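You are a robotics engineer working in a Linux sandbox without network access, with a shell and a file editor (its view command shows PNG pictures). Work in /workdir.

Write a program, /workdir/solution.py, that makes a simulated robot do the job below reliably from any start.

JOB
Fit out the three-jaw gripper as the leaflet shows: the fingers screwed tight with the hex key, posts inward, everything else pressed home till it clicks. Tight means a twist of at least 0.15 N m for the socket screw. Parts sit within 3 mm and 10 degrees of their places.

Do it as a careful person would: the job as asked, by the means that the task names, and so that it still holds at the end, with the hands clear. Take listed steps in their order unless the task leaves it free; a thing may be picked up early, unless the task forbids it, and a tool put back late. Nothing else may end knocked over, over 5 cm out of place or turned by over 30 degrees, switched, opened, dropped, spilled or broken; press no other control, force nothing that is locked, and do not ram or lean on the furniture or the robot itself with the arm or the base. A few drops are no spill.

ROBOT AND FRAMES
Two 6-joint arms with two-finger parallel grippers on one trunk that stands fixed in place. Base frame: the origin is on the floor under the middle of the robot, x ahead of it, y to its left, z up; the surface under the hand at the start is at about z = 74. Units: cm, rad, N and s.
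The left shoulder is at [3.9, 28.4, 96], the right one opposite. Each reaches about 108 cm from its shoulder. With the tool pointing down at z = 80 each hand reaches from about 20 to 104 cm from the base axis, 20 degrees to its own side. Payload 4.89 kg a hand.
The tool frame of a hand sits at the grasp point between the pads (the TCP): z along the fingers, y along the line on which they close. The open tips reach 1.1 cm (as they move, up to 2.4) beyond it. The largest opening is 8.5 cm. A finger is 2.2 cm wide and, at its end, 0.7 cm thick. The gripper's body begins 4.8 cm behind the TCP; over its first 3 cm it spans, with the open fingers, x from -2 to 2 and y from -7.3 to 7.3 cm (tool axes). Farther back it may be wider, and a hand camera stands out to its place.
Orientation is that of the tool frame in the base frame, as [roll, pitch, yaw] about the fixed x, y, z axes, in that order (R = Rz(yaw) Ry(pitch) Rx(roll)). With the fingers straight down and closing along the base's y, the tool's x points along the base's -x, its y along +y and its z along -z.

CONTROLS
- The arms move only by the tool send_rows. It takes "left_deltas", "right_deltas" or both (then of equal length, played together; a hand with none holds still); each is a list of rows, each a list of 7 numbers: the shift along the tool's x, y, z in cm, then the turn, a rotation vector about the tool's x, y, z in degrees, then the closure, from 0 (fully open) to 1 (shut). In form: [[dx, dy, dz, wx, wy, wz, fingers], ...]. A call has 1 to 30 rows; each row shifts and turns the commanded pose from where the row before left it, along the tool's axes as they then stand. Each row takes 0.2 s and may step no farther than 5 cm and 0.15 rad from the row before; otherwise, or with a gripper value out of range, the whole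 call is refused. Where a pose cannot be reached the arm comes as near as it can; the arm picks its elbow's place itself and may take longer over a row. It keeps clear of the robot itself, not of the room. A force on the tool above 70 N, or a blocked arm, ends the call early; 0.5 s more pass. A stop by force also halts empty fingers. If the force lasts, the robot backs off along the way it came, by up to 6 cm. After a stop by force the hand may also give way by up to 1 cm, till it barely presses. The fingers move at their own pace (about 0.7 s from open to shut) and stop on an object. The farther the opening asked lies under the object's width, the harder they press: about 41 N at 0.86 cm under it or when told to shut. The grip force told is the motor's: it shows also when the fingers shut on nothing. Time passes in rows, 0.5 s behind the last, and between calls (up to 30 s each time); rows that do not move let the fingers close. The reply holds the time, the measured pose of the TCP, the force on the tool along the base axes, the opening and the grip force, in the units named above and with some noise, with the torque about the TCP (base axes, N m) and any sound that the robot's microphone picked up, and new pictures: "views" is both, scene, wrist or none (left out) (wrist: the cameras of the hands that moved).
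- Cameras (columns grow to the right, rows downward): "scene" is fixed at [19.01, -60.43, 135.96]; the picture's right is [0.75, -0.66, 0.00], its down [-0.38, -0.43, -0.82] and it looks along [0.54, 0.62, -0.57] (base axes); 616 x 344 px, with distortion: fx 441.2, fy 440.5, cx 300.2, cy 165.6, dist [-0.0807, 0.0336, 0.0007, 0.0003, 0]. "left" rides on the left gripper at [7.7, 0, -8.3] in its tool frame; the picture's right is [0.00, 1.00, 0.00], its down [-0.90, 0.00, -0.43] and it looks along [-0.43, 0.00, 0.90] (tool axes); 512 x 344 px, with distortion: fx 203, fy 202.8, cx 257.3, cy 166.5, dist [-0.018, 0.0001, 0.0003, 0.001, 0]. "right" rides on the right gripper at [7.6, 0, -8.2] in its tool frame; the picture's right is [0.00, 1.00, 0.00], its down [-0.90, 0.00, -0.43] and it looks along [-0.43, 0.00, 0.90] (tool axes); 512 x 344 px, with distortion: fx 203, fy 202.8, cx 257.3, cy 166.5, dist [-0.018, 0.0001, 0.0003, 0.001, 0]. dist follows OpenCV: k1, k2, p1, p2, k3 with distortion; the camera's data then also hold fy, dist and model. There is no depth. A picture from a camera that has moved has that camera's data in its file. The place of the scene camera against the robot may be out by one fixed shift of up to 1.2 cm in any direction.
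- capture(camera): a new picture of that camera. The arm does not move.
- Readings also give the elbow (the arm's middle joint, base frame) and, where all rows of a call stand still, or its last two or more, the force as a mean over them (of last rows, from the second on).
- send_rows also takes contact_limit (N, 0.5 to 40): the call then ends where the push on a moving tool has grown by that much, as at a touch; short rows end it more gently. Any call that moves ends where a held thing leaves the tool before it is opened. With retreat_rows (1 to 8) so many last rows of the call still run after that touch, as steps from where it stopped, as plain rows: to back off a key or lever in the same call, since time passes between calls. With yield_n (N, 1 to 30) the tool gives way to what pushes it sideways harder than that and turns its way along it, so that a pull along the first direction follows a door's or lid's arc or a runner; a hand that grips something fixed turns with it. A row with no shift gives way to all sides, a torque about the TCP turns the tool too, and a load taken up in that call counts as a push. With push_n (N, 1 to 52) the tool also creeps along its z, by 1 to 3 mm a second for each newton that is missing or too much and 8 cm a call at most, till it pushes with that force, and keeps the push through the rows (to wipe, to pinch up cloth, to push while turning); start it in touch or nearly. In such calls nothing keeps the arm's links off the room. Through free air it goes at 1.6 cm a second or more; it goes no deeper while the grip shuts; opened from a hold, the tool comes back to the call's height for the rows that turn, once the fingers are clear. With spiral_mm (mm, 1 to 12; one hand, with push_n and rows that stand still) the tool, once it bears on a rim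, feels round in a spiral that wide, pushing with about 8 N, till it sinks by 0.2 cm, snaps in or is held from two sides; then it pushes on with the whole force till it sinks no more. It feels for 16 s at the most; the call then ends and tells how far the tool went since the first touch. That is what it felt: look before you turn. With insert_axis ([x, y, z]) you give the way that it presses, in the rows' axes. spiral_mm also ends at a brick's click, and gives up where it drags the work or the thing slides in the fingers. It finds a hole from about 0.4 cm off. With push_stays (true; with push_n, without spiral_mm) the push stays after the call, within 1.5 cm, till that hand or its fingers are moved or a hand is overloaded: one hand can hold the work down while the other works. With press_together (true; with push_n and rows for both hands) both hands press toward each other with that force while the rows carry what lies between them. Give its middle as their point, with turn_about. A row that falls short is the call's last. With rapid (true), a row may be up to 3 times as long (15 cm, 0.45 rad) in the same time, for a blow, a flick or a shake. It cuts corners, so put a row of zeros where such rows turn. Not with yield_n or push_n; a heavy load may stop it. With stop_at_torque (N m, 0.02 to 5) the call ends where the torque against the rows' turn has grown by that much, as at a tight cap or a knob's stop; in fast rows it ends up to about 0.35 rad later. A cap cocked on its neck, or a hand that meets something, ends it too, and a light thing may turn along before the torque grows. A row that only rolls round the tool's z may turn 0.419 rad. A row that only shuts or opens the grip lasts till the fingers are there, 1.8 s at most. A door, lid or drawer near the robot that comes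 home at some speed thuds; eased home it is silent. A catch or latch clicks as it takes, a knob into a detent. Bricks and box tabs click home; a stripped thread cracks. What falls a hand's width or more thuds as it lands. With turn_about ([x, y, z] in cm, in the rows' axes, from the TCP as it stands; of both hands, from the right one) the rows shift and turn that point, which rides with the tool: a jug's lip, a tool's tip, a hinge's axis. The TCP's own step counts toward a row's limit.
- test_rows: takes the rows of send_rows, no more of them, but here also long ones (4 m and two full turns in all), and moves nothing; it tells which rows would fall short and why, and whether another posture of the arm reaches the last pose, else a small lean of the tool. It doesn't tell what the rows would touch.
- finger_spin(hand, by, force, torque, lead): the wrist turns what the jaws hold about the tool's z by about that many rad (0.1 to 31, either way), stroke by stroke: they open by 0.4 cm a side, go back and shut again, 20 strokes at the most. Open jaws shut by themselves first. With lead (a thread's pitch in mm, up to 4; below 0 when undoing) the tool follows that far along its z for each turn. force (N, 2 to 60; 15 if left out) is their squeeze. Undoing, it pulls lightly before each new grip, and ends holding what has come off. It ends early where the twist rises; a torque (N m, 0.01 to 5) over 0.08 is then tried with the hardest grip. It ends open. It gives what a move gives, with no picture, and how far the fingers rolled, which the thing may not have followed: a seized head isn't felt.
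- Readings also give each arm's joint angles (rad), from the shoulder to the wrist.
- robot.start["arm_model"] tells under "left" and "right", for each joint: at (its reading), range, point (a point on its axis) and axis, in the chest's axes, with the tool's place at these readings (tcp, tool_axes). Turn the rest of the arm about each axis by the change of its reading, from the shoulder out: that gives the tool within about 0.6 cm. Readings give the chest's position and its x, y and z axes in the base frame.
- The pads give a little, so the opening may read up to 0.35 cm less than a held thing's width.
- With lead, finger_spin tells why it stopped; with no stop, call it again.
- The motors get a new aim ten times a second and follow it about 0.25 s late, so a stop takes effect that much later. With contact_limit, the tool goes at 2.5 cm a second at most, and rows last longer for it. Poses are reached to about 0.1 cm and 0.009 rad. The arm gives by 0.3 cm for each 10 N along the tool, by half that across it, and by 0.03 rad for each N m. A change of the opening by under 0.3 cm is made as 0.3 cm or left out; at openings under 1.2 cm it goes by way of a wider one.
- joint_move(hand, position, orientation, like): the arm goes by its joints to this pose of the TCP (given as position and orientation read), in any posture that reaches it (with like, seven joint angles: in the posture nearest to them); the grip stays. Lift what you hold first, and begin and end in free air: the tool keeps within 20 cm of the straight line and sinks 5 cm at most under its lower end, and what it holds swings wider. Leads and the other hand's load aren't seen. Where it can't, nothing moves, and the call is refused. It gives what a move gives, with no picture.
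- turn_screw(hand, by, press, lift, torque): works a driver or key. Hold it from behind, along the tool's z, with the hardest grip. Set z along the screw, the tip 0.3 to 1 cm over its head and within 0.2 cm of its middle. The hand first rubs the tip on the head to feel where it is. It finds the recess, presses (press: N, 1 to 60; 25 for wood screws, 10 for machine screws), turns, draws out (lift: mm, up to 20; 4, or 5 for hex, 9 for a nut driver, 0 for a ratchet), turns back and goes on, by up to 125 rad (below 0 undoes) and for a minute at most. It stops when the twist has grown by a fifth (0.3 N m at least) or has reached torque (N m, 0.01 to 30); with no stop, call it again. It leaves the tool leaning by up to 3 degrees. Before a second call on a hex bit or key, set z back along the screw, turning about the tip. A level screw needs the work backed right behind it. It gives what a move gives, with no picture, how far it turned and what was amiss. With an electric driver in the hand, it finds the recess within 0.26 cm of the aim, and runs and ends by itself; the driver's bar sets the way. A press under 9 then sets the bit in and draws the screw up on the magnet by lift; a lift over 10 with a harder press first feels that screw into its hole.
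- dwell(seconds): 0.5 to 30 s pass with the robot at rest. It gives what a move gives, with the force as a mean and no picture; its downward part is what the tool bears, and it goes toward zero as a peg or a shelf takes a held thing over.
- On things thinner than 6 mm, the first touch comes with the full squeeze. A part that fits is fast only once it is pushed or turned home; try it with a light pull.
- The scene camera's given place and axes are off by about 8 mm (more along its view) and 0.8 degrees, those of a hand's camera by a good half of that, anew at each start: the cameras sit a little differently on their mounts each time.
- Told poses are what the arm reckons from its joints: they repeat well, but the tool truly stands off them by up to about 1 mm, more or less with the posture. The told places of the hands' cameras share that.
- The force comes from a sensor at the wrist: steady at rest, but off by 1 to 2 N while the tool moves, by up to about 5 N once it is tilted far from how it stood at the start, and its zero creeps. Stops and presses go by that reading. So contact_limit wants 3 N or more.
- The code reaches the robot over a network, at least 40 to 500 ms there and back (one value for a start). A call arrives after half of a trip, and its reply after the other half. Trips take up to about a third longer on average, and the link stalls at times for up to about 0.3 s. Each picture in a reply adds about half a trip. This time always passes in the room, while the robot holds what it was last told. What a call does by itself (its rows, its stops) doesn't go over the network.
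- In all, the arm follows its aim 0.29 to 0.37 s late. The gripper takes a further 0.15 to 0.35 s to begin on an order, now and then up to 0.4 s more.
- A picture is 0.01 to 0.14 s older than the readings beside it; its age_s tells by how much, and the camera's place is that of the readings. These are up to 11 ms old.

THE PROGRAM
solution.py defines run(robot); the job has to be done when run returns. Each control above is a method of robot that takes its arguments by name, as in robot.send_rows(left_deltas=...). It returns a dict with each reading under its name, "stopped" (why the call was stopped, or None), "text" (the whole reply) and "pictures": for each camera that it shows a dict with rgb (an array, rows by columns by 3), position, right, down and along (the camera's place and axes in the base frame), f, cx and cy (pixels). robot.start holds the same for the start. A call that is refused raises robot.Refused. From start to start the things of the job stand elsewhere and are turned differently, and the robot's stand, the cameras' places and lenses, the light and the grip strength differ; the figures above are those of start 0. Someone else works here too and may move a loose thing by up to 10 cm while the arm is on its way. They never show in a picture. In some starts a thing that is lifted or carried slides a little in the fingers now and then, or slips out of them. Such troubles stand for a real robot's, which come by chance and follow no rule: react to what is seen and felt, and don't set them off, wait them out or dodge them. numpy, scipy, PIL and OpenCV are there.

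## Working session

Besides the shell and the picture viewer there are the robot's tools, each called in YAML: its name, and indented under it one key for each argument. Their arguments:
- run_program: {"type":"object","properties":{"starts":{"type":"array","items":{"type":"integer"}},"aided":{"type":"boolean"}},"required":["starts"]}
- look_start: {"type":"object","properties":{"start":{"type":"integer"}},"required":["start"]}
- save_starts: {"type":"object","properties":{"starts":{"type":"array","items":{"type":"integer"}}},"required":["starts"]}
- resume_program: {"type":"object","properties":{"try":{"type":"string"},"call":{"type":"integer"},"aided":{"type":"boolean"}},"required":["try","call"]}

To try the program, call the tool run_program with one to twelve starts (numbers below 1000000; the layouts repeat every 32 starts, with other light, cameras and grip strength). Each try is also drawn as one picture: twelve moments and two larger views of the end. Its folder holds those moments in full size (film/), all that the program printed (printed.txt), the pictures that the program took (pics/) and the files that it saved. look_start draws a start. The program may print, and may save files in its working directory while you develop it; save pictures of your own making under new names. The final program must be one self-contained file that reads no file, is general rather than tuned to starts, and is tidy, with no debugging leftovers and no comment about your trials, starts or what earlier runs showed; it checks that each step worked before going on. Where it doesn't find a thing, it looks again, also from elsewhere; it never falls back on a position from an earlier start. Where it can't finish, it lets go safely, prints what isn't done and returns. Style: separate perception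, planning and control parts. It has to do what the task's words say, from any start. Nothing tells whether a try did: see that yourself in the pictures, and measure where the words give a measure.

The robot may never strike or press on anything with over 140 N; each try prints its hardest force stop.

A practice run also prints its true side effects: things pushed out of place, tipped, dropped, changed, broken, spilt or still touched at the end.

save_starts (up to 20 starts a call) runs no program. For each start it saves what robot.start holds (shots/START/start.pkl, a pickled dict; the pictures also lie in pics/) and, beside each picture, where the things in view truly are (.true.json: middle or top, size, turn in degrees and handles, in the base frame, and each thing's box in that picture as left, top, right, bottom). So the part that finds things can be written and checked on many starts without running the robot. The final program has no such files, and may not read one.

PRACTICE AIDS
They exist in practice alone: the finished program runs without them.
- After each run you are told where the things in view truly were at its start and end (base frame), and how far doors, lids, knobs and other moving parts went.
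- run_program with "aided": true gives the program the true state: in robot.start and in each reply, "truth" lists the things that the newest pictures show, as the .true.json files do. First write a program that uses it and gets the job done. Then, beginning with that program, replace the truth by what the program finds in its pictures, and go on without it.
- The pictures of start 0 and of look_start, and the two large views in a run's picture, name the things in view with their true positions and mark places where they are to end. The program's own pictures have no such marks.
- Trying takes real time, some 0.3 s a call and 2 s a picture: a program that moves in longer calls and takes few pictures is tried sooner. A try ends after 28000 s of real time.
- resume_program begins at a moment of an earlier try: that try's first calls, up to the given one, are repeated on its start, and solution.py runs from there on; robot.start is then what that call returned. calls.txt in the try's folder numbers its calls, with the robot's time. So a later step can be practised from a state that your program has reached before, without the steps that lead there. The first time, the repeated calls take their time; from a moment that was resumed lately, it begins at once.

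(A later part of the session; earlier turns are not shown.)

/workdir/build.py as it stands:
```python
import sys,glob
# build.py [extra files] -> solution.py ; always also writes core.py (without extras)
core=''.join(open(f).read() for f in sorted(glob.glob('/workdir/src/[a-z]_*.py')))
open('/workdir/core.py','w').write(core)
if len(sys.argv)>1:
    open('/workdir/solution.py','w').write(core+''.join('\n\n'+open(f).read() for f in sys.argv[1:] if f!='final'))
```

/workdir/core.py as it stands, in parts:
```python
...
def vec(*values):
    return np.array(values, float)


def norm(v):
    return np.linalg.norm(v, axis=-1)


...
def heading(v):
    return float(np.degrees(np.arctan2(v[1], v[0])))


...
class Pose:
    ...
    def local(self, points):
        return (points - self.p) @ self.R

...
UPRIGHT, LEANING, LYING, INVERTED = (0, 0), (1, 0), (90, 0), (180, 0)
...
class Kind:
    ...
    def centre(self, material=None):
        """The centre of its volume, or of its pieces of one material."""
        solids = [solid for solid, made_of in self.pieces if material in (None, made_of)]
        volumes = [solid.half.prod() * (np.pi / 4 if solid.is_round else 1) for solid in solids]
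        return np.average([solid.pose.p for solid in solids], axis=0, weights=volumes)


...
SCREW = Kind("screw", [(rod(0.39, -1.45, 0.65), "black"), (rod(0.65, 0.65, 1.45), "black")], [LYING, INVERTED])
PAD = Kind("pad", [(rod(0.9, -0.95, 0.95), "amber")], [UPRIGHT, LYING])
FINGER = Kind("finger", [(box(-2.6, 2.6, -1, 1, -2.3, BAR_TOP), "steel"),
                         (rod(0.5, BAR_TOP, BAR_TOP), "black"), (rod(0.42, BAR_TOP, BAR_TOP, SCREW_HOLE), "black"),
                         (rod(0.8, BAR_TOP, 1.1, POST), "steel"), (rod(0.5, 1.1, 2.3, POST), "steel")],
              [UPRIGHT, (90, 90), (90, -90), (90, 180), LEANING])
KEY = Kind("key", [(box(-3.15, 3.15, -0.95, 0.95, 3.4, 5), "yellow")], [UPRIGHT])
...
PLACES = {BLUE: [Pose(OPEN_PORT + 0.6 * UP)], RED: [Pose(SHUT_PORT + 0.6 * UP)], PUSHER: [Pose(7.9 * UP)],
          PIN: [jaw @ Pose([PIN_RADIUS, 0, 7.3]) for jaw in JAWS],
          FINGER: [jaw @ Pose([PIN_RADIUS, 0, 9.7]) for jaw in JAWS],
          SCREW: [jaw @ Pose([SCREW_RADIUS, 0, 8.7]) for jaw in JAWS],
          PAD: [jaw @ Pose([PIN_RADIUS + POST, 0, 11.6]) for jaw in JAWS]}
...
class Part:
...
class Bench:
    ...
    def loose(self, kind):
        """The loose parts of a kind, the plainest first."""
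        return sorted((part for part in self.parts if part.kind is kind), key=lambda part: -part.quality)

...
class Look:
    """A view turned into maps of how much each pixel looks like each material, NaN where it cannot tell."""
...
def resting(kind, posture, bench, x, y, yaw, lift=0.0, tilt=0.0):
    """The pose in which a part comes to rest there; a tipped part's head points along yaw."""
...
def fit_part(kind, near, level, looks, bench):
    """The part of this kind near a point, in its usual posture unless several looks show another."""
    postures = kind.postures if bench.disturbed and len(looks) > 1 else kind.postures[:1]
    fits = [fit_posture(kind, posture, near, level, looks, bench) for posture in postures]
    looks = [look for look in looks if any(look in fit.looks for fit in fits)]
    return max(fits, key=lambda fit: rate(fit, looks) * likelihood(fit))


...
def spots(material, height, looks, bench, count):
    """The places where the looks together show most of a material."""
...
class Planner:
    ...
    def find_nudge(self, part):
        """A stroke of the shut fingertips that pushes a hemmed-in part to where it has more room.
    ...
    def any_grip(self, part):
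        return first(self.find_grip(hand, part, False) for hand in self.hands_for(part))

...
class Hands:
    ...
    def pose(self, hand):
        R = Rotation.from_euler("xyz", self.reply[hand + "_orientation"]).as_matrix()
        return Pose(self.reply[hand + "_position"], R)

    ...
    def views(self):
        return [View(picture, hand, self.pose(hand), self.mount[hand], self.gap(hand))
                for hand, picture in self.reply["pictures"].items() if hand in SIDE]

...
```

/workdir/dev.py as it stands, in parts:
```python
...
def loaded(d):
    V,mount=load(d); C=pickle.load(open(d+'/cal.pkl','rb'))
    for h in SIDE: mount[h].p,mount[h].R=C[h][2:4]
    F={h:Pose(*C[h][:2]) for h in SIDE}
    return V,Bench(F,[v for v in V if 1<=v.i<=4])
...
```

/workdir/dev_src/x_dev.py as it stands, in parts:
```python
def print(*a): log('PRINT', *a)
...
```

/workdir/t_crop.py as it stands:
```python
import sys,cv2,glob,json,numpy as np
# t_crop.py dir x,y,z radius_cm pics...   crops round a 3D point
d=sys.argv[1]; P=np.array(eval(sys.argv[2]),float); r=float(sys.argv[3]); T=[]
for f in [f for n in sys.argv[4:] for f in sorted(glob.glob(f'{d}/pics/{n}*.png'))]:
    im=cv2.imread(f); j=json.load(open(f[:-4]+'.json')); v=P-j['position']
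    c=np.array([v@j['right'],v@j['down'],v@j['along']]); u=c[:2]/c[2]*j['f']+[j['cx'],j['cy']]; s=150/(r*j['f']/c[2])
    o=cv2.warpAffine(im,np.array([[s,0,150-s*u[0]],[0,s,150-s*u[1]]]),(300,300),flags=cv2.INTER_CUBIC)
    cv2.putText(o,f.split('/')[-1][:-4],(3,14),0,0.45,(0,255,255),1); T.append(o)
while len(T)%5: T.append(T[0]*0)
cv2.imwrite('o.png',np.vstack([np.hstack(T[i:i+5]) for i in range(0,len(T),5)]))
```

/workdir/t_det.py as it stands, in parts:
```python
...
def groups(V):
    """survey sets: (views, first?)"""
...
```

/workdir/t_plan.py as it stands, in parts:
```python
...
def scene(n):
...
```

run_program:
  starts: [1,4,6,9,11,14,17,19,22,24,27,28]
  aided: true

```text
start 1: the program ran to its end; ended at 335 s after 72 calls; force stops 0; side effects: none; picture: runs/044_start1/film.png
truly, at the start (base frame, cm): gripper finger middle [63.8, -19.3, 76.3], turned -88.0 degrees; gripper finger middle [41.1, -13.4, 76.3], turned 75.0 degrees; gripper finger middle [49.4, -18.2, 76.3], turned -36.0 degrees; brass pusher middle [65.1, 35.0, 75.2], turned 171.0 degrees; blue air coupling middle [58.0, 7.9, 74.8], turned -128.0 degrees; red air coupling middle [45.7, 22.9, 74.8], turned -22.0 degrees; dowel pin middle [68.2, 9.3, 74.5], turned -159.0 degrees; dowel pin middle [72.3, -12.2, 74.5], turned 40.0 degrees; dowel pin middle [51.3, 8.8, 74.5], turned 153.0 degrees; socket screw middle [42.1, -4.7, 74.5], turned 126.0 degrees; socket screw middle [71.1, 22.2, 74.5], turned 141.0 degrees; socket screw middle [50.2, 30.6, 74.5], turned 110.0 degrees; orange finger pad middle [63.1, 8.9, 74.9], turned 130.0 degrees; orange finger pad middle [51.1, -27.3, 74.9], turned 112.0 degrees; orange finger pad middle [71.6, -28.8, 74.9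], turned 113.0 degrees; tee-handle hex key middle [55.0, -37.5, 79.5], turned 35.0 degrees
truly, at the end (base frame, cm): gripper finger middle [63.8, -19.3, 76.3], turned -88.0 degrees; gripper finger middle [41.1, -13.4, 76.3], turned 75.0 degrees; gripper finger middle [49.4, -18.2, 76.3], turned -36.0 degrees; brass pusher middle [65.1, 13.9, 76.8], turned 179.0 degrees; blue air coupling middle [58.0, 7.9, 74.8], turned -128.0 degrees; red air coupling middle [75.7, 12.9, 74.8], turned -120.0 degrees; dowel pin middle [50.4, -7.4, 74.5], turned -5.0 degrees; dowel pin middle [72.3, -12.2, 74.5], turned 40.0 degrees; dowel pin middle [51.3, 8.8, 74.5], turned 153.0 degrees; socket screw middle [42.1, -4.7, 74.5], turned 126.0 degrees; socket screw middle [71.1, 22.2, 74.5], turned 141.0 degrees; socket screw middle [50.2, 30.6, 74.5], turned 110.0 degrees; orange finger pad middle [61.7, 9.5, 74.9], turned 160.0 degrees; orange finger pad middle [51.1, -27.3, 74.9], turned 112.0 degrees; orange finger pad middle [71.6, -28.8, 74.9], turned 113.0 degrees; tee-handle hex key middle [55.0, -37.5, 79.5], turned 35.0 degrees

start 4: the simulator could not run this start; take another

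start 6: the simulator could not run this start; take another

start 9: the program ran to its end; ended at 389 s after 95 calls; force stops 0; side effects: none; picture: runs/044_start9/film.png
truly, at the start (base frame, cm): gripper finger middle [46.8, -29.1, 76.3], turned -93.0 degrees; gripper finger middle [56.6, -38.2, 76.3], turned 24.0 degrees; gripper finger middle [43.6, -22.0, 76.3], turned 160.0 degrees; brass pusher middle [32.6, -13.8, 75.2], turned 133.0 degrees; blue air coupling middle [39.8, -15.0, 74.8], turned 33.0 degrees; red air coupling middle [56.0, 15.9, 74.8], turned -97.0 degrees; dowel pin middle [30.4, 10.8, 74.5], turned 92.0 degrees; dowel pin middle [57.5, 32.9, 74.5], turned -9.0 degrees; dowel pin middle [48.7, -14.1, 74.5], turned 94.0 degrees; socket screw middle [62.1, 27.1, 74.5], turned 123.0 degrees; socket screw middle [53.7, -16.5, 74.5], turned 110.0 degrees; socket screw middle [38.6, -9.8, 75.3], turned 59.0 degrees; orange finger pad middle [31.1, -19.0, 74.9], turned 161.0 degrees; orange finger pad middle [57.2, -10.6, 74.9], turned -104.0 degrees; orange finger pad middle [46.8, -15.8, 74.9], turned 13.0 degrees; tee-handle hex key middle [38.5, -37.7, 79.5], turned -4.0 degrees
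truly, at the end (base frame, cm): gripper finger middle [46.8, -29.1, 76.3], turned -93.0 degrees; gripper finger middle [39.2, 10.7, 76.3], turned 105.0 degrees; gripper finger middle [43.6, -22.0, 76.3], turned 160.0 degrees; brass pusher middle [32.6, -13.8, 75.2], turned 133.0 degrees; blue air coupling middle [39.8, -15.0, 74.8], turned 33.0 degrees; red air coupling middle [54.6, -14.8, 74.8], turned 56.0 degrees; dowel pin middle [30.4, 10.8, 74.5], turned 92.0 degrees; dowel pin middle [57.5, 32.9, 74.5], turned -9.0 degrees; dowel pin middle [48.7, -14.1, 74.5], turned 94.0 degrees; socket screw middle [53.8, -17.1, 74.5], turned 102.0 degrees; socket screw middle [27.5, -6.3, 74.5], turned -107.0 degrees; orange finger pad middle [31.1, -19.0, 74.9], turned 161.0 degrees; orange finger pad middle [57.2, -10.6, 74.9], turned -104.0 degrees; orange finger pad middle [46.8, -15.8, 74.9], turned 13.0 degrees; tee-handle hex key middle [38.5, -37.7, 79.5], turned -4.0 degrees; gripper leaflet middle [73.4, -3.1, 87.3], turned -79.0 degrees

start 11: the simulator could not run this start; take another

start 14: the simulator could not run this start; take another

start 17: the program ran to its end; ended at 286 s after 72 calls; force stops 0; side effects: none; picture: runs/044_start17/film.png
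truly, at the start (base frame, cm): gripper finger middle [70.8, -12.6, 76.3], turned -56.0 degrees; gripper finger middle [48.6, -14.7, 76.3], turned -77.0 degrees; gripper finger middle [49.2, -0.6, 76.3], turned -138.0 degrees; brass pusher middle [76.5, 4.5, 75.2], turned -155.0 degrees; blue air coupling middle [82.2, 29.1, 74.8], turned -47.0 degrees; red air coupling middle [63.6, 12.3, 74.8], turned 10.0 degrees; dowel pin middle [57.8, 14.8, 74.5], turned 6.0 degrees; dowel pin middle [51.5, 19.2, 74.5], turned 153.0 degrees; dowel pin middle [76.2, -13.6, 74.5], turned 33.0 degrees; socket screw middle [76.4, 34.1, 74.5], turned 20.0 degrees; socket screw middle [78.5, -1.5, 74.5], turned -55.0 degrees; socket screw middle [61.5, -10.9, 74.5], turned -26.0 degrees; orange finger pad middle [68.5, -28.5, 74.9], turned 71.0 degrees; orange finger pad middle [52.2, 6.6, 74.9], turned -105.0 degrees; orange finger pad middle [70.7, -22.6, 74.9], turned 50.0 degrees; tee-handle hex key middle [67.0, -34.8, 79.5], turned 18.0 degrees
truly, at the end (base frame, cm): gripper finger middle [70.8, -12.6, 76.3], turned -56.0 degrees; gripper finger middle [48.6, -14.7, 76.3], turned -77.0 degrees; gripper finger middle [52.6, 2.6, 74.9], turned -78.0 degrees; brass pusher middle [76.5, 4.5, 75.2], turned -155.0 degrees; blue air coupling middle [82.2, 29.1, 74.8], turned -47.0 degrees; red air coupling middle [76.5, -12.0, 75.0], turned 17.0 degrees; dowel pin middle [54.7, 12.2, 74.5], turned -146.0 degrees; dowel pin middle [51.5, 19.2, 74.5], turned 153.0 degrees; dowel pin middle [76.7, -14.3, 74.5], turned -57.0 degrees; socket screw middle [76.4, 34.1, 74.5], turned 20.0 degrees; socket screw middle [78.5, -1.5, 74.5], turned -55.0 degrees; socket screw middle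 [61.5, -10.9, 74.5], turned -26.0 degrees; orange finger pad middle [68.5, -28.5, 74.9], turned 71.0 degrees; orange finger pad middle [51.7, 7.6, 74.9], turned -108.0 degrees; orange finger pad middle [70.7, -22.6, 74.9], turned 50.0 degrees; gripper leaflet middle [91.1, 0.3, 87.3], turned -88.0 degrees

start 19: the program did not end by itself; ended at 249 s after 58 calls; force stops 0; side effects: none; picture: runs/044_start19/film.png
truly, at the start (base frame, cm): gripper finger middle [34.1, -21.2, 76.3], turned 41.0 degrees; gripper finger middle [56.9, -18.4, 76.3], turned 82.0 degrees; gripper finger middle [50.9, -31.3, 76.3], turned -64.0 degrees; brass pusher middle [38.7, -11.5, 75.2], turned 94.0 degrees; blue air coupling middle [37.8, 11.5, 74.8], turned 13.0 degrees; red air coupling middle [54.5, 5.8, 75.1], turned 137.0 degrees; dowel pin middle [33.4, 24.7, 74.5], turned 61.0 degrees; dowel pin middle [38.7, 5.6, 74.5], turned -19.0 degrees; dowel pin middle [48.3, 17.4, 74.5], turned 135.0 degrees; socket screw middle [49.9, 29.8, 74.5], turned 74.0 degrees; socket screw middle [46.1, 8.5, 74.5], turned -162.0 degrees; socket screw middle [64.0, 25.5, 74.5], turned -74.0 degrees; orange finger pad middle [30.2, -9.7, 74.9], turned 83.0 degrees; orange finger pad middle [60.6, 5.4, 74.9], turned -73.0 degrees; orange finger pad middle [45.9, -17.3, 74.9], turned 152.0 degrees; tee-handle hex key middle [43.0, -26.6, 79.5], turned 34.0 degrees
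truly, at the end (base frame, cm): gripper finger middle [34.1, -21.2, 76.3], turned 41.0 degrees; gripper finger middle [38.5, -5.2, 74.9], turned -46.0 degrees; gripper finger middle [50.9, -31.3, 76.3], turned -64.0 degrees; brass pusher middle [38.7, -11.5, 75.2], turned 94.0 degrees; blue air coupling middle [37.8, 11.5, 74.8], turned 13.0 degrees; red air coupling middle [54.5, 5.8, 75.1], turned 137.0 degrees; dowel pin middle [57.6, -28.2, 74.5], turned 102.0 degrees; dowel pin middle [38.7, 5.6, 74.5], turned -19.0 degrees; dowel pin middle [48.3, 17.4, 74.5], turned 135.0 degrees; socket screw middle [49.9, 29.8, 74.5], turned 74.0 degrees; socket screw middle [46.1, 8.5, 74.5], turned -162.0 degrees; socket screw middle [64.0, 25.5, 74.5], turned -74.0 degrees; orange finger pad middle [30.2, -9.7, 74.9], turned 83.0 degrees; orange finger pad middle [60.6, 5.4, 74.9], turned -73.0 degrees; orange finger pad middle [45.9, -17.3, 74.9], turned 152.0 degrees; gripper leaflet middle [75.8, -4.6, 87.3], turned -88.0 degrees

start 22: the simulator could not run this start; take another

start 24: the program ran to its end; ended at 368 s after 68 calls; force stops 0; side effects: none; picture: runs/044_start24/film.png
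truly, at the start (base frame, cm): gripper finger middle [79.9, -16.0, 76.3], turned -127.0 degrees; gripper finger middle [62.0, -17.9, 76.3], turned -66.0 degrees; gripper finger middle [55.7, -12.7, 76.3], turned 57.0 degrees; brass pusher middle [62.0, 35.8, 75.2], turned 90.0 degrees; blue air coupling middle [52.6, -4.8, 74.8], turned 22.0 degrees; red air coupling middle [81.3, 14.0, 74.8], turned -102.0 degrees; dowel pin middle [83.1, 5.0, 74.5], turned -128.0 degrees; dowel pin middle [66.7, 8.8, 74.5], turned -4.0 degrees; dowel pin middle [51.2, 7.8, 74.5], turned 50.0 degrees; socket screw middle [76.1, 32.4, 74.5], turned 157.0 degrees; socket screw middle [77.9, 28.7, 74.5], turned 70.0 degrees; socket screw middle [50.2, 16.1, 74.5], turned -91.0 degrees; orange finger pad middle [68.3, -14.0, 74.9], turned 157.0 degrees; orange finger pad middle [57.4, 1.9, 74.9], turned -153.0 degrees; orange finger pad middle [58.4, -5.7, 74.9], turned -100.0 degrees; coupling holder middle [63.0, 20.8, 74.6], turned -90.0 degrees
truly, at the end (base frame, cm): gripper finger middle [79.9, -16.0, 76.3], turned -127.0 degrees; gripper finger middle [62.0, -17.9, 76.3], turned -66.0 degrees; gripper finger middle [55.7, -12.7, 76.3], turned 57.0 degrees; brass pusher middle [62.0, 35.8, 75.2], turned 90.0 degrees; blue air coupling middle [52.6, -4.8, 74.8], turned 22.0 degrees; red air coupling middle [81.3, 14.0, 74.8], turned -102.0 degrees; dowel pin middle [83.1, 5.0, 74.5], turned -128.0 degrees; dowel pin middle [66.7, 8.8, 74.5], turned -4.0 degrees; dowel pin middle [51.2, 7.8, 74.5], turned 50.0 degrees; socket screw middle [77.9, 28.7, 74.5], turned 70.0 degrees; socket screw middle [61.4, -3.3, 74.5], turned -22.0 degrees; orange finger pad middle [68.3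, -14.0, 74.9], turned 157.0 degrees; orange finger pad middle [53.4, 1.7, 74.9], turned 144.0 degrees; orange finger pad middle [58.4, -5.7, 74.9], turned -100.0 degrees; gripper leaflet middle [97.2, -4.7, 87.3], turned -86.0 degrees; screw holder middle [74.0, 18.5, 74.8], turned -90.0 degrees

start 27: the program ran to its end; ended at 340 s after 69 calls; force stops 0; side effects: none; picture: runs/044_start27/film.png
truly, at the start (base frame, cm): gripper finger middle [52.9, -21.1, 76.3], turned 13.0 degrees; gripper finger middle [62.2, -13.8, 76.3], turned -107.0 degrees; gripper finger middle [42.5, -18.5, 76.3], turned 80.0 degrees; brass pusher middle [31.7, -0.9, 75.2], turned 178.0 degrees; blue air coupling middle [30.7, 5.6, 74.8], turned -108.0 degrees; red air coupling middle [48.0, 31.2, 74.8], turned -58.0 degrees; dowel pin middle [57.3, 9.1, 74.5], turned 3.0 degrees; dowel pin middle [57.3, -11.6, 75.0], turned -66.0 degrees; dowel pin middle [37.8, 3.1, 74.5], turned -94.0 degrees; socket screw middle [64.0, 30.5, 74.5], turned 178.0 degrees; socket screw middle [32.1, 22.0, 74.5], turned 157.0 degrees; socket screw middle [60.0, 26.1, 74.5], turned 128.0 degrees; orange finger pad middle [44.8, 8.6, 74.9], turned 117.0 degrees; orange finger pad middle [62.8, -2.4, 74.9], turned 166.0 degrees; orange finger pad middle [61.6, 3.0, 74.9], turned -6.0 degrees; screw holder middle [54.0, 18.5, 74.8], turned -90.0 degrees
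truly, at the end (base frame, cm): gripper finger middle [52.9, -21.1, 76.3], turned 13.0 degrees; gripper finger middle [62.2, -13.8, 76.3], turned -107.0 degrees; gripper finger middle [42.5, -18.5, 76.3], turned 80.0 degrees; brass pusher middle [39.8, -11.0, 75.2], turned -124.0 degrees; blue air coupling middle [30.7, 5.6, 74.8], turned -108.0 degrees; red air coupling middle [48.0, 31.2, 74.8], turned -58.0 degrees; dowel pin middle [57.3, 9.1, 74.5], turned 3.0 degrees; dowel pin middle [57.3, -11.6, 75.0], turned -66.0 degrees; dowel pin middle [37.8, 3.1, 74.5], turned -94.0 degrees; socket screw middle [64.0, 30.5, 74.5], turned 178.0 degrees; socket screw middle [37.7, -0.6, 74.5], turned -84.0 degrees; socket screw middle [60.0, 26.1, 74.5], turned 128.0 degrees; orange finger pad middle [44.8, 8.6, 74.9], turned 117.0 degrees; orange finger pad middle [62.8, -2.4, 74.9], turned 166.0 degrees; orange finger pad middle [61.6, 3.0, 74.9], turned -6.0 degrees; coupling holder middle [43.0, 20.8, 74.6], turned -90.0 degrees

start 28: the program ran to its end; ended at 242 s after 64 calls; force stops 0; side effects: none; picture: runs/044_start28/film.png
truly, at the start (base frame, cm): gripper finger middle [56.8, 8.4, 76.3], turned 179.0 degrees; gripper finger middle [45.2, -16.5, 76.3], turned -1.0 degrees; gripper finger middle [35.3, -15.2, 76.3], turned -48.0 degrees; brass pusher middle [49.3, 7.1, 75.2], turned -47.0 degrees; blue air coupling middle [32.0, 8.5, 74.8], turned -92.0 degrees; red air coupling middle [53.5, 28.7, 74.8], turned -165.0 degrees; dowel pin middle [40.1, 10.5, 74.5], turned 123.0 degrees; dowel pin middle [60.1, 31.3, 74.5], turned -52.0 degrees; dowel pin middle [44.7, 36.0, 74.5], turned 23.0 degrees; socket screw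 middle [36.8, 30.2, 74.5], turned -134.0 degrees; socket screw middle [57.8, -7.8, 74.5], turned 138.0 degrees; socket screw middle [24.6, 16.0, 74.5], turned 172.0 degrees; orange finger pad middle [33.7, -1.2, 74.9], turned 164.0 degrees; orange finger pad middle [31.3, -7.6, 74.9], turned 169.0 degrees; orange finger pad middle [49.6, -21.4, 74.9], turned -144.0 degrees; tee-handle hex key middle [53.8, -33.6, 79.5], turned 11.0 degrees
truly, at the end (base frame, cm): gripper finger middle [56.8, 8.4, 76.3], turned 179.0 degrees; gripper finger middle [45.2, -16.5, 76.3], turned -1.0 degrees; gripper finger middle [35.3, -15.2, 76.3], turned -48.0 degrees; brass pusher middle [49.3, 7.1, 75.2], turned -47.0 degrees; blue air coupling middle [32.0, 8.5, 74.8], turned -92.0 degrees; red air coupling middle [40.0, -24.0, 74.8], turned -172.0 degrees; dowel pin middle [40.1, 10.5, 74.5], turned 123.0 degrees; socket screw middle [36.8, 30.2, 74.5], turned -134.0 degrees; socket screw middle [57.8, -7.8, 74.5], turned 138.0 degrees; socket screw middle [24.6, 16.0, 74.5], turned 172.0 degrees; orange finger pad middle [33.3, -1.0, 74.9], turned 167.0 degrees; orange finger pad middle [30.9, -7.2, 74.9], turned 166.0 degrees; orange finger pad middle [27.1, -15.4, 74.9], turned 67.0 degrees; tee-handle hex key middle [53.8, -33.6, 79.5], turned 11.0 degrees; key holder middle [53.8, -33.6, 76.2], turned -79.0 degrees; screw holder middle [49.0, 18.5, 74.8], turned -90.0 degrees
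```

```bash
cd /workdir; python3 build.py final; for d in runs/044_*; do echo "== $d"; ls $d | tr '\n' ' '; echo; grep -E "^(DROP|RESULT|PRINT|SEEN|Traceback|GRIP|  File|[A-Za-z]*Error)" $d/log.txt 2>/dev/null| cut -c1-330; tail -3 $d/printed.txt 2>/dev/null | cut -c1-300; done
```

```text
== runs/044_start1
cal.pkl calls.txt data.pkl film film.png log.txt pics printed.txt solution.py 
GRIP left pusher (90, 0) ready False held [0.  0.  1.3] w 2.4 3.95
DROP pusher [3.5 7.6 8.6] [ -8. -18.]
SEEN [([2.6, 16.9, 2.8], (90, 0), np.float64(0.55))] TRUE [([2.6, 16.9, 2.8], 90, 179.0)]
RESULT pusher True 34 415
GRIP left pin (90, 0) ready False held [0.   0.   1.98] w 2.7 4.3
DROP pin [-12.   -3.6   3.6] [  8. -22.]
SEEN [([-11.2, 11.8, 0.5], (90, 0), np.float64(0.43)), ([9.7, -9.2, 0.7], (90, 0), np.float64(0.41)), ([-12.1, -4.4, 0.6], (90, 0), np.float64(0.33))] TRUE [([-12.1, -4.4, 0.5], 90, -5.0), ([9.8, -9.2, 0.5], 90, 40.0), ([-11.2, 11.8, 0.5], 90, 153.0)]
RESULT pin True 53 755
GRIP left red coupling (90, 0) ready False held [0.   0.   1.72] w 1.6 3.2
DROP red coupling [6.2 4.8 8. ] [-9.  4.]
SEEN [([13.2, 15.9, 0.8], (90, 0), np.float64(0.43))] TRUE [([13.2, 15.9, 0.8], 90, -120.0)]
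RESULT red coupling True 72 1417
== runs/044_start11
cal.pkl data.pkl log.txt pics printed.txt solution.py 
GRIP right finger (0, 0) ready False held [-0.7  0.   0.3] w 2.0 3.6
DROP finger [-10.5  -7.8   6.5] [0 0]
SEEN [([-13.9, -10.6, 2.3], (0, 0), np.float64(0.56)), ([-6.2, -23.2, 2.3], (0, 0), np.float64(0.53)), ([-13.5, -23.6, 2.3], (0, 0), np.float64(0.51))] TRUE [([-13.8, -10.6, 2.3], 0, 123.0), ([-6.1, -23.2, 2.3], 0, -121.0), ([-13.5, -23.6, 2.3], 0, -154.0)]
RESULT finger True 33 381
GRIP left pusher (90, 0) ready False held [0.  0.  1.3] w 2.4 3.95
DROP pusher [-11.4  -0.6   8.6] [0 0]
== runs/044_start14
cal.pkl data.pkl log.txt pics printed.txt solution.py 
GRIP left red coupling (90, 0) ready False held [0.   0.   1.72] w 1.6 3.2
DROP red coupling [-10.3  -6.6   5.1] [-13.  18.]
SEEN [([-5.6, -12.9, 0.8], (90, 0), np.float64(0.28))] TRUE [([-5.6, -12.8, 0.8], 90, -72.0)]
RESULT red coupling True 39 581
GRIP right pusher (90, 0) ready False held [0.  0.  1.3] w 2.4 3.95
DROP pusher [-11.6   0.2   8.5] [0 0]
== runs/044_start17
cal.pkl calls.txt data.pkl film film.png log.txt pics printed.txt solution.py 
GRIP right finger (0, 0) ready False held [0.  0.  0.3] w 2.0 3.6
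DROP finger [-12.8  -2.9   7.8] [12. 13.]
SEEN [([3.3, -14.6, 2.3], (0, 0), np.float64(0.55)), ([-19.0, -16.7, 2.3], (0, 0), np.float64(0.53)), ([-14.9, 0.5, 0.9], (90, 90), np.float64(0.52))] TRUE [([3.3, -14.6, 2.3], 0, -56.0), ([-18.9, -16.7, 2.3], 0, -77.0), ([-14.9, 0.6, 0.9], 96, -78.0)]
RESULT finger True 33 392
GRIP left pin (90, 0) ready False held [0.   0.   2.02] w 1.0 2.6
DROP pin [-10.2   6.5   4.8] [-27.  -8.]
SEEN [([-15.9, 17.2, 0.5], (90, 0), np.float64(0.38)), ([-12.8, 10.3, 0.5], (90, 0), np.float64(0.35)), ([8.8, -15.6, 0.5], (90, 0), np.float64(0.32))] TRUE [([-12.8, 10.2, 0.5], 90, -146.0), ([-16.0, 17.2, 0.5], 90, 153.0), ([8.7, -15.6, 0.5], 90, 33.0)]
RESULT pin True 53 666
GRIP left red coupling (90, 0) ready False held [0.   0.   1.61] w 3.6 5.2
DROP red coupling [ 4.9 -6.2  7.6] [-32.   6.]
SEEN [([9.0, -14.0, 0.8], (90, 0), np.float64(0.29))] TRUE [([9.0, -14.0, 1.0], 69, 17.0)]
RESULT red coupling True 72 1367
== runs/044_start19
cal.pkl calls.txt data.pkl film film.png log.txt pics printed.txt solution.py 
GRIP right finger (0, 0) ready False held [0.  0.  0.3] w 2.0 3.6
DROP finger [-12.8  -2.9   7.8] [12. 13.]
SEEN [([-18.4, -18.1, 2.3], (0, 0), np.float64(0.54)), ([-1.5, -28.3, 2.3], (0, 0), np.float64(0.54)), ([-14.1, -2.2, 0.9], (90, 90), np.float64(0.51))] TRUE [([-18.4, -18.3, 2.3], 0, 41.0), ([-14.0, -2.3, 0.9], 96, -46.0), ([-1.6, -28.3, 2.3], 0, -64.0)]
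RESULT finger True 38 617
GRIP left pin (90, 0) ready False held [0.   0.   2.02] w 1.0 2.6
DROP pin [ 4.9 -6.2  7.6] [-32.   6.]
== runs/044_start22
cal.pkl data.pkl log.txt pics printed.txt solution.py 
GRIP right pad (0, 0) ready False held [0.   0.   1.85] w 1.8 3.38
DROP pad [ 1.4 -8.3  6.3] [-9. 21.]
SEEN [([-16.2, -16.8, 0.9], (0, 0), np.float64(0.6)), ([3.0, -23.2, 0.9], (90, 0), np.float64(0.45))] TRUE [([3.2, -25.1, 0.9], 0, 167.0), ([-16.1, -16.9, 0.9], 0, 32.0), ([3.0, -23.3, 0.9], 90, 86.0)]
PRINT Trouble: not all seen
== runs/044_start24
cal.pkl calls.txt data.pkl film film.png log.txt pics printed.txt solution.py 
GRIP left screw (90, 0) ready False held [0.   0.   1.98] w 1.3 2.83
DROP screw [-10.9   5.7   6.8] [-12. -23.]
SEEN [([-11.0, -0.3, 0.6], (90, 0), np.float64(0.39)), ([5.3, 31.7, 0.6], (90, 0), np.float64(0.32)), ([3.5, 35.3, 0.6], (90, 0), np.float64(0.3))] TRUE [([3.6, 35.4, 0.5], 81, 157.0), ([5.4, 31.7, 0.5], 81, 70.0), ([-11.1, -0.3, 0.5], 80, -22.0)]
PRINT Trouble: there is no room to grip the screw
SEEN [([-11.0, -0.3, 0.6], (90, 0), np.float64(0.39)), ([5.3, 31.7, 0.6], (90, 0), np.float64(0.31)), ([3.6, 35.4, 0.6], (90, 0), np.float64(0.3))] TRUE [([3.6, 35.4, 0.5], 81, 157.0), ([5.4, 31.7, 0.5], 81, 70.0), ([-11.1, -0.3, 0.5], 80, -22.0)]
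PRINT Trouble: there is no room to grip the screw
SEEN [([-11.0, -0.3, 0.6], (90, 0), np.float64(0.38)), ([5.3, 31.8, 0.6], (90, 0), np.float64(0.32)), ([3.6, 35.4, 0.6], (90, 0), np.float64(0.31))] TRUE [([3.6, 35.4, 0.5], 81, 157.0), ([5.4, 31.7, 0.5], 81, 70.0), ([-11.1, -0.3, 0.5], 80, -22.0)]
PRINT Trouble: there is no room to grip the screw
SEEN [([-11.0, -0.3, 0.6], (90, 0), np.float64(0.39)), ([5.3, 31.8, 0.6], (90, 0), np.float64(0.32)), ([3.6, 35.4, 0.6], (90, 0), np.float64(0.3))] TRUE [([3.6, 35.4, 0.5], 81, 157.0), ([5.4, 31.7, 0.5], 81, 70.0), ([-11.1, -0.3, 0.5], 80, -22.0)]
PRINT Trouble: there is no room to grip the screw
RESULT screw False 68 1555
== runs/044_start27
cal.pkl calls.txt data.pkl film film.png log.txt pics printed.txt solution.py 
GRIP left screw (90, 0) ready False held [0.   0.   1.98] w 1.3 2.83
DROP screw [-10.    6.9   7.9] [0 0]
SEEN [([-14.8, 2.4, 0.6], (90, 0), np.float64(0.38)), ([7.5, 29.1, 0.5], (90, 0), np.float64(0.34)), ([11.6, 33.4, 0.6], (90, 0), np.float64(0.31))] TRUE [([11.5, 33.5, 0.5], 81, 178.0), ([-14.8, 2.4, 0.5], 81, -84.0), ([7.5, 29.1, 0.5], 81, 128.0)]
RESULT screw True 44 1257
GRIP right pusher (90, 0) ready False held [ 0.  -0.   1.3] w 2.4 3.95
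DROP pusher [-11.2  -6.6   8.6] [ 13. -16.]
SEEN [([-12.8, -7.9, 1.1], (90, 0), np.float64(0.53))] TRUE [([-12.8, -8.0, 1.2], 90, -124.0)]
RESULT pusher True 69 1497
== runs/044_start28
cal.pkl calls.txt data.pkl film film.png log.txt pics printed.txt solution.py 
GRIP right pad (0, 0) ready False held [0.   0.   1.85] w 1.8 3.39
DROP pad [-10.7  -5.5   8.1] [-11.  -3.]
SEEN [([-16.6, -4.3, 0.9], (0, 0), np.float64(0.59)), ([-13.8, 1.9, 0.9], (0, 0), np.float64(0.58)), ([-20.5, -12.4, 0.9], (180, 0), np.float64(0.57))] TRUE [([-13.8, 1.8, 0.9], 0, 164.0), ([-16.6, -4.2, 0.9], 0, 166.0), ([-20.4, -12.4, 0.9], 180, 67.0)]
RESULT pad True 33 378
GRIP left red coupling (90, 0) ready False held [0.   0.   1.72] w 1.6 3.2
DROP red coupling [-11.7   1.6   7.3] [0 0]
SEEN [([-11.3, -1.4, 0.8], (90, 0), np.float64(0.4))] TRUE [([-11.3, -1.5, 0.8], 90, 1.0)]
GRIP right red coupling (90, 0) ready False held [-0.7  -0.04  1.99] w 3.6 5.41
SEEN [([-7.5, -20.9, 0.8], (90, 0), 1.0)] TRUE [([-7.5, -21.1, 0.8], 90, -172.0)]
RESULT red coupling True 64 1290
== runs/044_start4
cal.pkl data.pkl log.txt pics printed.txt solution.py 
GRIP right finger (0, 0) ready False held [0.  0.  0.3] w 2.0 3.6
DROP finger [-12.3  -4.2   7.4] [ 15. -19.]
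SEEN [([-17.9, -3.3, 2.3], (0, 0), np.float64(0.46))] TRUE [([-16.5, -13.6, 0.9], 96, -47.0), ([-17.9, -15.5, 2.3], 0, 178.0), ([-17.9, -3.3, 2.3], 0, -109.0)]
PRINT Trouble: not all seen
== runs/044_start6
cal.pkl data.pkl log.txt pics printed.txt solution.py 
GRIP right finger (0, 0) ready False held [0.  0.  0.3] w 2.0 3.6
DROP finger [-11.8  -3.2   7.3] [20. 24.]
SEEN [([-11.0, -13.5, 2.3], (0, 0), np.float64(0.5)), ([-18.1, -0.4, 0.9], (90, 90), np.float64(0.39))] TRUE [([-10.9, -13.4, 2.3], 0, -158.0), ([-18.0, -2.6, 2.3], 0, 90.0), ([-18.0, -0.4, 0.9], 96, -84.0)]
PRINT Trouble: not all seen
== runs/044_start9
cal.pkl calls.txt data.pkl film film.png log.txt pics printed.txt solution.py 
GRIP right finger (0, 0) ready False held [0.  0.  0.3] w 2.0 3.6
DROP finger [2.3 7.7 8.7] [0 0]
SEEN [([0.8, 9.5, 1.9], (90, -90), np.float64(0.59)), ([-0.7, -26.2, 2.3], (0, 0), np.float64(0.52)), ([-3.9, -19.0, 2.3], (0, 0), np.float64(0.52))] TRUE [([-0.7, -26.2, 2.3], 0, -93.0), ([0.8, 9.3, 1.5], 77, 141.0), ([-3.9, -19.1, 2.3], 0, 160.0)]
GRIP left finger (90, -90) ready False held [ 0.89 -0.02  1.59] w 5.2 7.04
SEEN [([-8.3, 13.7, 2.3], (0, 0), np.float64(0.53)), ([-3.9, -19.0, 2.3], (0, 0), np.float64(0.51)), ([-0.6, -26.2, 2.3], (0, 0), np.float64(0.51))] TRUE [([-0.7, -26.2, 2.3], 0, -93.0), ([-8.3, 13.6, 2.3], 0, 105.0), ([-3.9, -19.1, 2.3], 0, 160.0)]
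RESULT finger True 55 488
GRIP right screw (90, 0) ready False held [-1.49  0.    1.97] w 1.3 2.83
DROP screw [-10.7  -6.4   6.2] [-30.  15.]
SEEN [([6.2, -13.5, 0.6], (90, 0), np.float64(0.39)), ([-20.0, -3.2, 0.6], (90, 0), np.float64(0.39)), ([14.6, 30.0, 0.6], (90, 0), np.float64(0.36))] TRUE [([14.7, 30.0, 0.5], 81, 123.0), ([6.2, -13.6, 0.5], 81, 110.0), ([-20.0, -3.4, 0.5], 81, -107.0)]
RESULT screw True 76 751
GRIP left red coupling (90, 0) ready False held [0.   0.   1.61] w 3.6 5.2
DROP red coupling [ 2.6 -6.4  8.5] [-20.  23.]
SEEN [([7.1, -11.8, 0.9], (90, 0), np.float64(0.48))] TRUE [([7.1, -11.9, 0.8], 90, 56.0)]
RESULT red coupling True 95 1478
```

```bash
cd /workdir && cat t_det.py | head -70; cat t_plan.py | head -40
```

```text
from dev import *
from multiprocessing import Pool
WANT={KEY:1,BLUE:1,RED:1,PUSHER:1,PAD:3,FINGER:3,PIN:3,SCREW:3}
def tk(k): return KEY if k is LOOSE_KEY else k
def err(p,T):
    c=[t for t in T if kind_of(t) is tk(p.kind)]
    if not c: return vec(9,9,9),0,{'tilt':-1}
    t=min(c,key=lambda t:norm(vec(*t['centre'])-p.pose.p))
    e=p.pose.p-t['centre']; d=tilt_of(p.axis)-t['tilt']
    if p.kind is PIN: d=min(abs(d),abs(180-tilt_of(p.axis)-t['tilt']))
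    return e,d,t
def groups(V):
    """survey sets: (views, first?)"""
    out=[]; b=[v for v in V if v.tag=='bearings']
    if b: out.append((b,True))
    cur=[]
    for v in V:
        if v.tag=='search': cur.append(v)
        elif cur: out.append((cur,False)); cur=[]
    if cur: out.append((cur,False))
    return out
def one(a):
    d,mode=a; out=[]
    V,B=loaded(d)
    for views,first in groups(V):
        if first!=(mode[0]=='f'): continue
        B.disturbed=mode!='first'; T=truths(views); B.mounted=[]
        for k,pls in PLACES.items():
            for pl in pls:
                if any(kind_of(t) is k and norm(B.frame@pl.p-t['centre'])<1 for t in T): B.mounted.append(Part(k,B.frame@pl))
        want={k:n-sum(p.kind is k for p in B.mounted) for k,n in WANT.items()}; want[LOOSE_KEY]=int(B.disturbed)
        t1=time.time(); P=find_parts([Look(v,B) for v in views],B,want)
        out.append(f"{d[5:]} #{views[0].n} {time.time()-t1:.0f}s {len(P)}/{sum(want.values())-B.disturbed} "+' '.join(f'{p.kind.name[:3]}{p.quality*100:.0f}{"" if p.usable else "*"}' for p in P))
        for p in P:
            e,dt,t=err(p,T)
            if p.kind is FINGER and p.usable and abs(wrap(heading(p.pose.R[:,0])-t.get('yaw',0)))>12: out.append(f'      YAW {heading(p.pose.R[:,0]):.0f} true {t.get("yaw")}')
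            if norm(e)>0.3 or abs(dt)>12: out.append(f"      {p.kind.name} {p.posture} {B.frame.local(p.pose.p).round(1)} q{p.quality:.2f} {e.round(2)} tilt {tilt_of(p.axis):.0f} true {t['tilt']}")
        for t in T:
            k=kind_of(t); c=vec(*t['centre'])
            if k and c[2]>73 and not any(tk(p.kind) is k and norm(p.pose.p-c)<1.2 for p in P+B.mounted): out.append(f"      MISSED {t['name']} {B.frame.local(c).round(1)} tilt {t['tilt']}")
        if mode=='later' and len(out)>0 and sum(not o.startswith(' ') for o in out)>=2: break
    return '\n'.join(out)
if __name__=='__main__':
    ds=[d for a in sys.argv[2:] for d in sorted(glob.glob('runs/'+a))]
    cv2.setNumThreads(1)
    with Pool(os.cpu_count()) as p:
        for o in p.imap(one,[(d,sys.argv[1]) for d in ds]):
            if o: print(o)
from dev import *
from multiprocessing import Pool
ALL=pickle.load(open('allp.pkl','rb')); HUB=pickle.load(open('hubs.pkl','rb'))
LEAF=pickle.load(open('leaf.pkl','rb'))
DET=pickle.load(open('det.pkl','rb'))
def scene(n):
    B=Bench.__new__(Bench); h=HUB[n]; h=vec(47.5+5*round((h[0]-47.5)/5),2+5*round((h[1]-2)/5),74)
    B.frame=Pose(h); B.fixtures={k:B.frame for k in SIDE}; B.front,B.back,B.left,B.right=-26.5,25,59.5,-60.5; B.mounted=[]; B.parts=[]; B.disturbed=False; B.aloft=False
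    slab = box(0, 33, -21.5, 21.5, -0.8, 0.3).placed(Pose(R=turn(Y, -55)))
    B.leaflet=placed([slab, box(-0.2, 20, -22, 22, 0, 0.6)], B.frame@Pose([15,0,0]))
    if n in LEAF: B.leaflet=[Solid(Pose(p,R),h) for p,R,h in LEAF[n]]
    for name,L in ALL.items():
        k=kind_of({'name':name})
        for t in L if k else []:
            if t[0]!=n: continue
            if k.lies:
                p=resting(k,LYING,B,t[1],t[2],t[4]+180)
                if abs(p.p[2]-t[3])>0.15 or abs(t[5]-90)>15: p=Pose(t[1:4],turn(UP,t[4]+180)@turn(Y,t[5]))
            else: p=Pose(t[1:4],turn(UP,t[4]))
            B.parts.append(Part(k,p,0.5,k.postures[0]))
    if not B.loose(KEY):
        sol=[q for p in B.parts for q in p.solids]
        c=[B.frame@vec(x,y,1) for x in range(-18,6,2) for y in range(-38,-24,2)]
        c=max(c,key=lambda p:clearance(sol,p)); B.parts.append(Part(KEY,Pose(c+4.5*UP,turn(UP,n*40)),0.5))
    B.key=B.loose(KEY)[0]
    return B,Planner(B,pickle.load(open(f'shots/{n}/start.pkl','rb')))
def ways(P,hand,a,b,gap,kind,held):
    w=P.low_way(hand,a,b,load_points(gap,kind,held)); bad=sum(P.arms[hand].spine(q) is None for q in w)
    return [(q@held).p[2]-TABLE for q in w],bad
def one(n):
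    B,P=scene(n); t0=time.time(); out=[]; H=[]; M=[]
    for p in list(B.parts):
        if clearance(TOWER,B.frame.local(p.pose.p))<5:
            if P.stays_in_reach(p): continue
            g=P.any_grip(p); d=f'{p.kind.name[:3]}@{B.frame.local(p.pose.p).round(1)[:2]}'
            B.parts.remove(p)
            if g is None: out.append('EARLY '+d+f' yaw{heading(p.axis):.0f} NO GRIP'); continue
            q=P.lay_down_pose(g.hand,p.kind,g.held,g.opening); l=q@g.held; B.parts.append(Part(p.kind,resting(p.kind,p.posture,B,*l.p[:2],heading(l.R[:,2*p.kind.lies])),.5,p.posture))
            out.append('early '+d+f' lean{np.degrees(np.arccos(-g.pose.R[2,2])):.0f} w{g.width:.1f}+{g.opening-g.width:.1f}')
    for kind,places in PLACES.items():
```

```bash
cd /workdir && cat > t_24.py <<'E'
from t_plan import *
n=int(sys.argv[1]); B,P=scene(n); print(B.frame.p)
B.parts=[p for p in B.parts if p.kind is KEY]
order=list(PLACES); B.mounted=[Part(k,B.frame@pl) for k in order[:order.index(SCREW)] for pl in PLACES[k]]
for loc,yaw in (((-11.0,-0.3),-22),((-11.0,-0.3),68),((-11.0,-0.3),90),((-11.0,-0.3),-90),((-11.15,-0.3),90),((-11.0,-0.3),-112),((-11.0,-0.3),158)):
    c=B.frame@vec(*loc,0); p=Part(SCREW,resting(SCREW,LYING,B,*c[:2],yaw),0.4,LYING); B.parts.append(p); t=time.time()
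    g=P.any_grip(p); t1=time.time(); s=P.find_nudge(p)
    print(loc,yaw,'z',p.pose.p[2].round(2),'grip',g and (g.hand,g.width,round(g.opening,2),g.pose.R[:,2].round(2)),'nudge',s and (s[0],(s[2].p-s[1].p).round(1)),round(t1-t),round(time.time()-t1))
    B.parts.remove(p)
E
export OMP_NUM_THREADS=1 OPENBLAS_NUM_THREADS=1; (timeout 200 python3 t_24.py 24 > o1.txt 2>&1 &) ; cat > t_4.py <<'E'
from t_det import *
for d in sys.argv[1:]:
    V,B=loaded(d); views,_=groups(V)[1]; B.disturbed=True
    L=[Look(v,B) for v in views[:20]]; print(d,len(views))
    for near in spots('steel',1.3,L,B,7):
        p=fit_part(FINGER,near,FINGER.centre('steel')[2],L,B); print(B.frame.local(near).round(1),B.frame.local(p.pose.p).round(1),p.posture,round(heading(p.pose.R[:,0])),round(p.quality,2))
E
timeout 200 python3 t_4.py runs/044_start4; cat o1.txt; python3 t_crop.py runs/044_start24 61.4,-3.3,74.5 4 03*_left 04[0-5]*_left; cp o.png o1.png; grep -n FRAME runs/044_start4/log.txt;  ls runs/044_start4/pics/*.png | sed 's/.*\///; s/.png//' | tr '\n' ' '
```

```text
runs/044_start4 32
[-16.8 -14.6   1.3] [-16.4 -13.6   0.9] (90, -90) 136 0.19
[-17.9  -3.4   1.3] [-17.9  -3.3   2.3] (0, 0) -111 0.45
[-16.3 -11.3   1.3] [-16.5 -13.6   0.9] (90, -90) 136 0.2
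[-14.8 -25.1   1.3] [-14.9 -25.    2.3] (0, 0) -137 0.11
[-11.8 -27.    1.3] [-11.9 -26.4   2.5] (90, 180) -99 0.12
[7.1 6.4 1.7] [6.8 6.8 3.2] (90, 180) -68 0.05
[-6.7 37.8  1.3] [-6.8 37.   2.5] (90, 180) 81 0.05
16:FRAME {'left': array([52.63, -2.98, 74.  ]), 'right': array([52.54, -2.95, 74.  ])}
000_left 000_right 000_scene 001_left 001_right 002_left 002_right 004_left 004_right 005_left 005_right 008_left 010_left 011_left 012_left 016_right 017_right 019_right 020_right 023_right 034_left 034_right 036_left 036_right 037_left 037_right 039_left 039_right 042_left 043_left 045_left 046_left 049_left 049_right 050_left 050_right 051_left 051_right 052_left 052_right 054_scene 057_left 057_right 058_left 058_right 059_left 059_right 061_left 061_right 063_left 064_left 066_left 067_left 
```

View /workdir/o1.png

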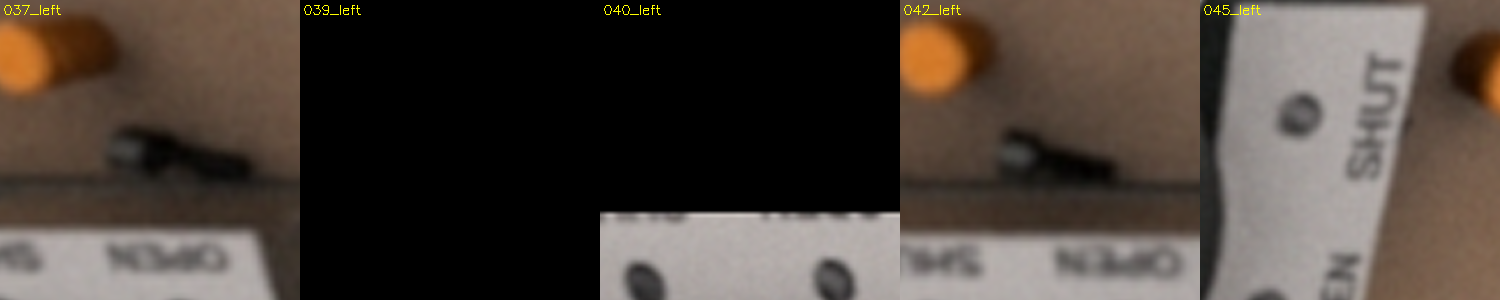

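```bash
cd /workdir && cat o1.txt; cat > t_24b.py <<'E'
from t_plan import *
B,P=scene(24)
order=list(PLACES); B.mounted=[Part(k,B.frame@pl) for k in order[:order.index(SCREW)] for pl in PLACES[k]]
B.parts=[p for p in B.parts if p.kind in (KEY,PAD)]
c=B.frame@vec(-11,-0.3,0); p=Part(SCREW,resting(SCREW,LYING,B,*c[:2],100),0.4,LYING); B.parts.append(p)
for i in range(3):
    t=time.time(); g=P.any_grip(p); t1=time.time(); s=None if g else P.find_nudge(p)
    print('grip',g and (g.hand,g.width,round(g.opening,2),g.pose.R[:,2].round(2)),'nudge',s and (s[0],(s[2].p-s[1].p).round(1)),round(t1-t),round(time.time()-t1),flush=True)
    if g or s: break
    o=min(B.loose(PAD),key=lambda o:norm(o.pose.p-p.pose.p)); print('remove',B.frame.local(o.pose.p).round(1),norm(o.pose.p-p.pose.p).round(1)); B.parts.remove(o)
E
export OMP_NUM_THREADS=1 OPENBLAS_NUM_THREADS=1; timeout 150 python3 t_24b.py; cat o1.txt
```

```text
grip None nudge None 6 7
remove [-14.1  -2.7   0.9] 3.9
grip None nudge ('right', array([-1. , -3.9,  0. ])) 6 10
[72.5 -3.  74. ]
(-11.0, -0.3) -22 z 75.12 grip ('right', 1.3, np.float64(2.62), array([ 0.21, -0.01, -0.98])) nudge ('left', array([-1. ,  3.9,  0. ])) 2 11
(-11.0, -0.3) 68 z 74.94 grip None nudge None 6 13
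(-11.0, -0.3) 90 z 74.57 grip ('right', np.float64(2.9), np.float64(4.61), array([-0.  , -0.02, -1.  ])) nudge None 3 12
(-11.0, -0.3) -90 z 74.57 grip ('right', np.float64(2.9), np.float64(4.61), array([-0.  ,  0.02, -1.  ])) nudge None 3 12
(-11.15, -0.3) 90 z 74.57 grip ('right', np.float64(2.9), np.float64(4.61), array([-0.  , -0.02, -1.  ])) nudge ('right', array([-1. , -3.9,  0. ])) 3 9
(-11.0, -0.3) -112 z 74.94 grip None nudge ('left', array([-1. ,  3.9,  0. ])) 6 12
(-11.0, -0.3) 158 z 75.03 grip ('right', 1.3, np.float64(3.06), array([ 0.21, -0.01, -0.98])) nudge ('right', array([-1. , -3.9,  0. ])) 3 9
```

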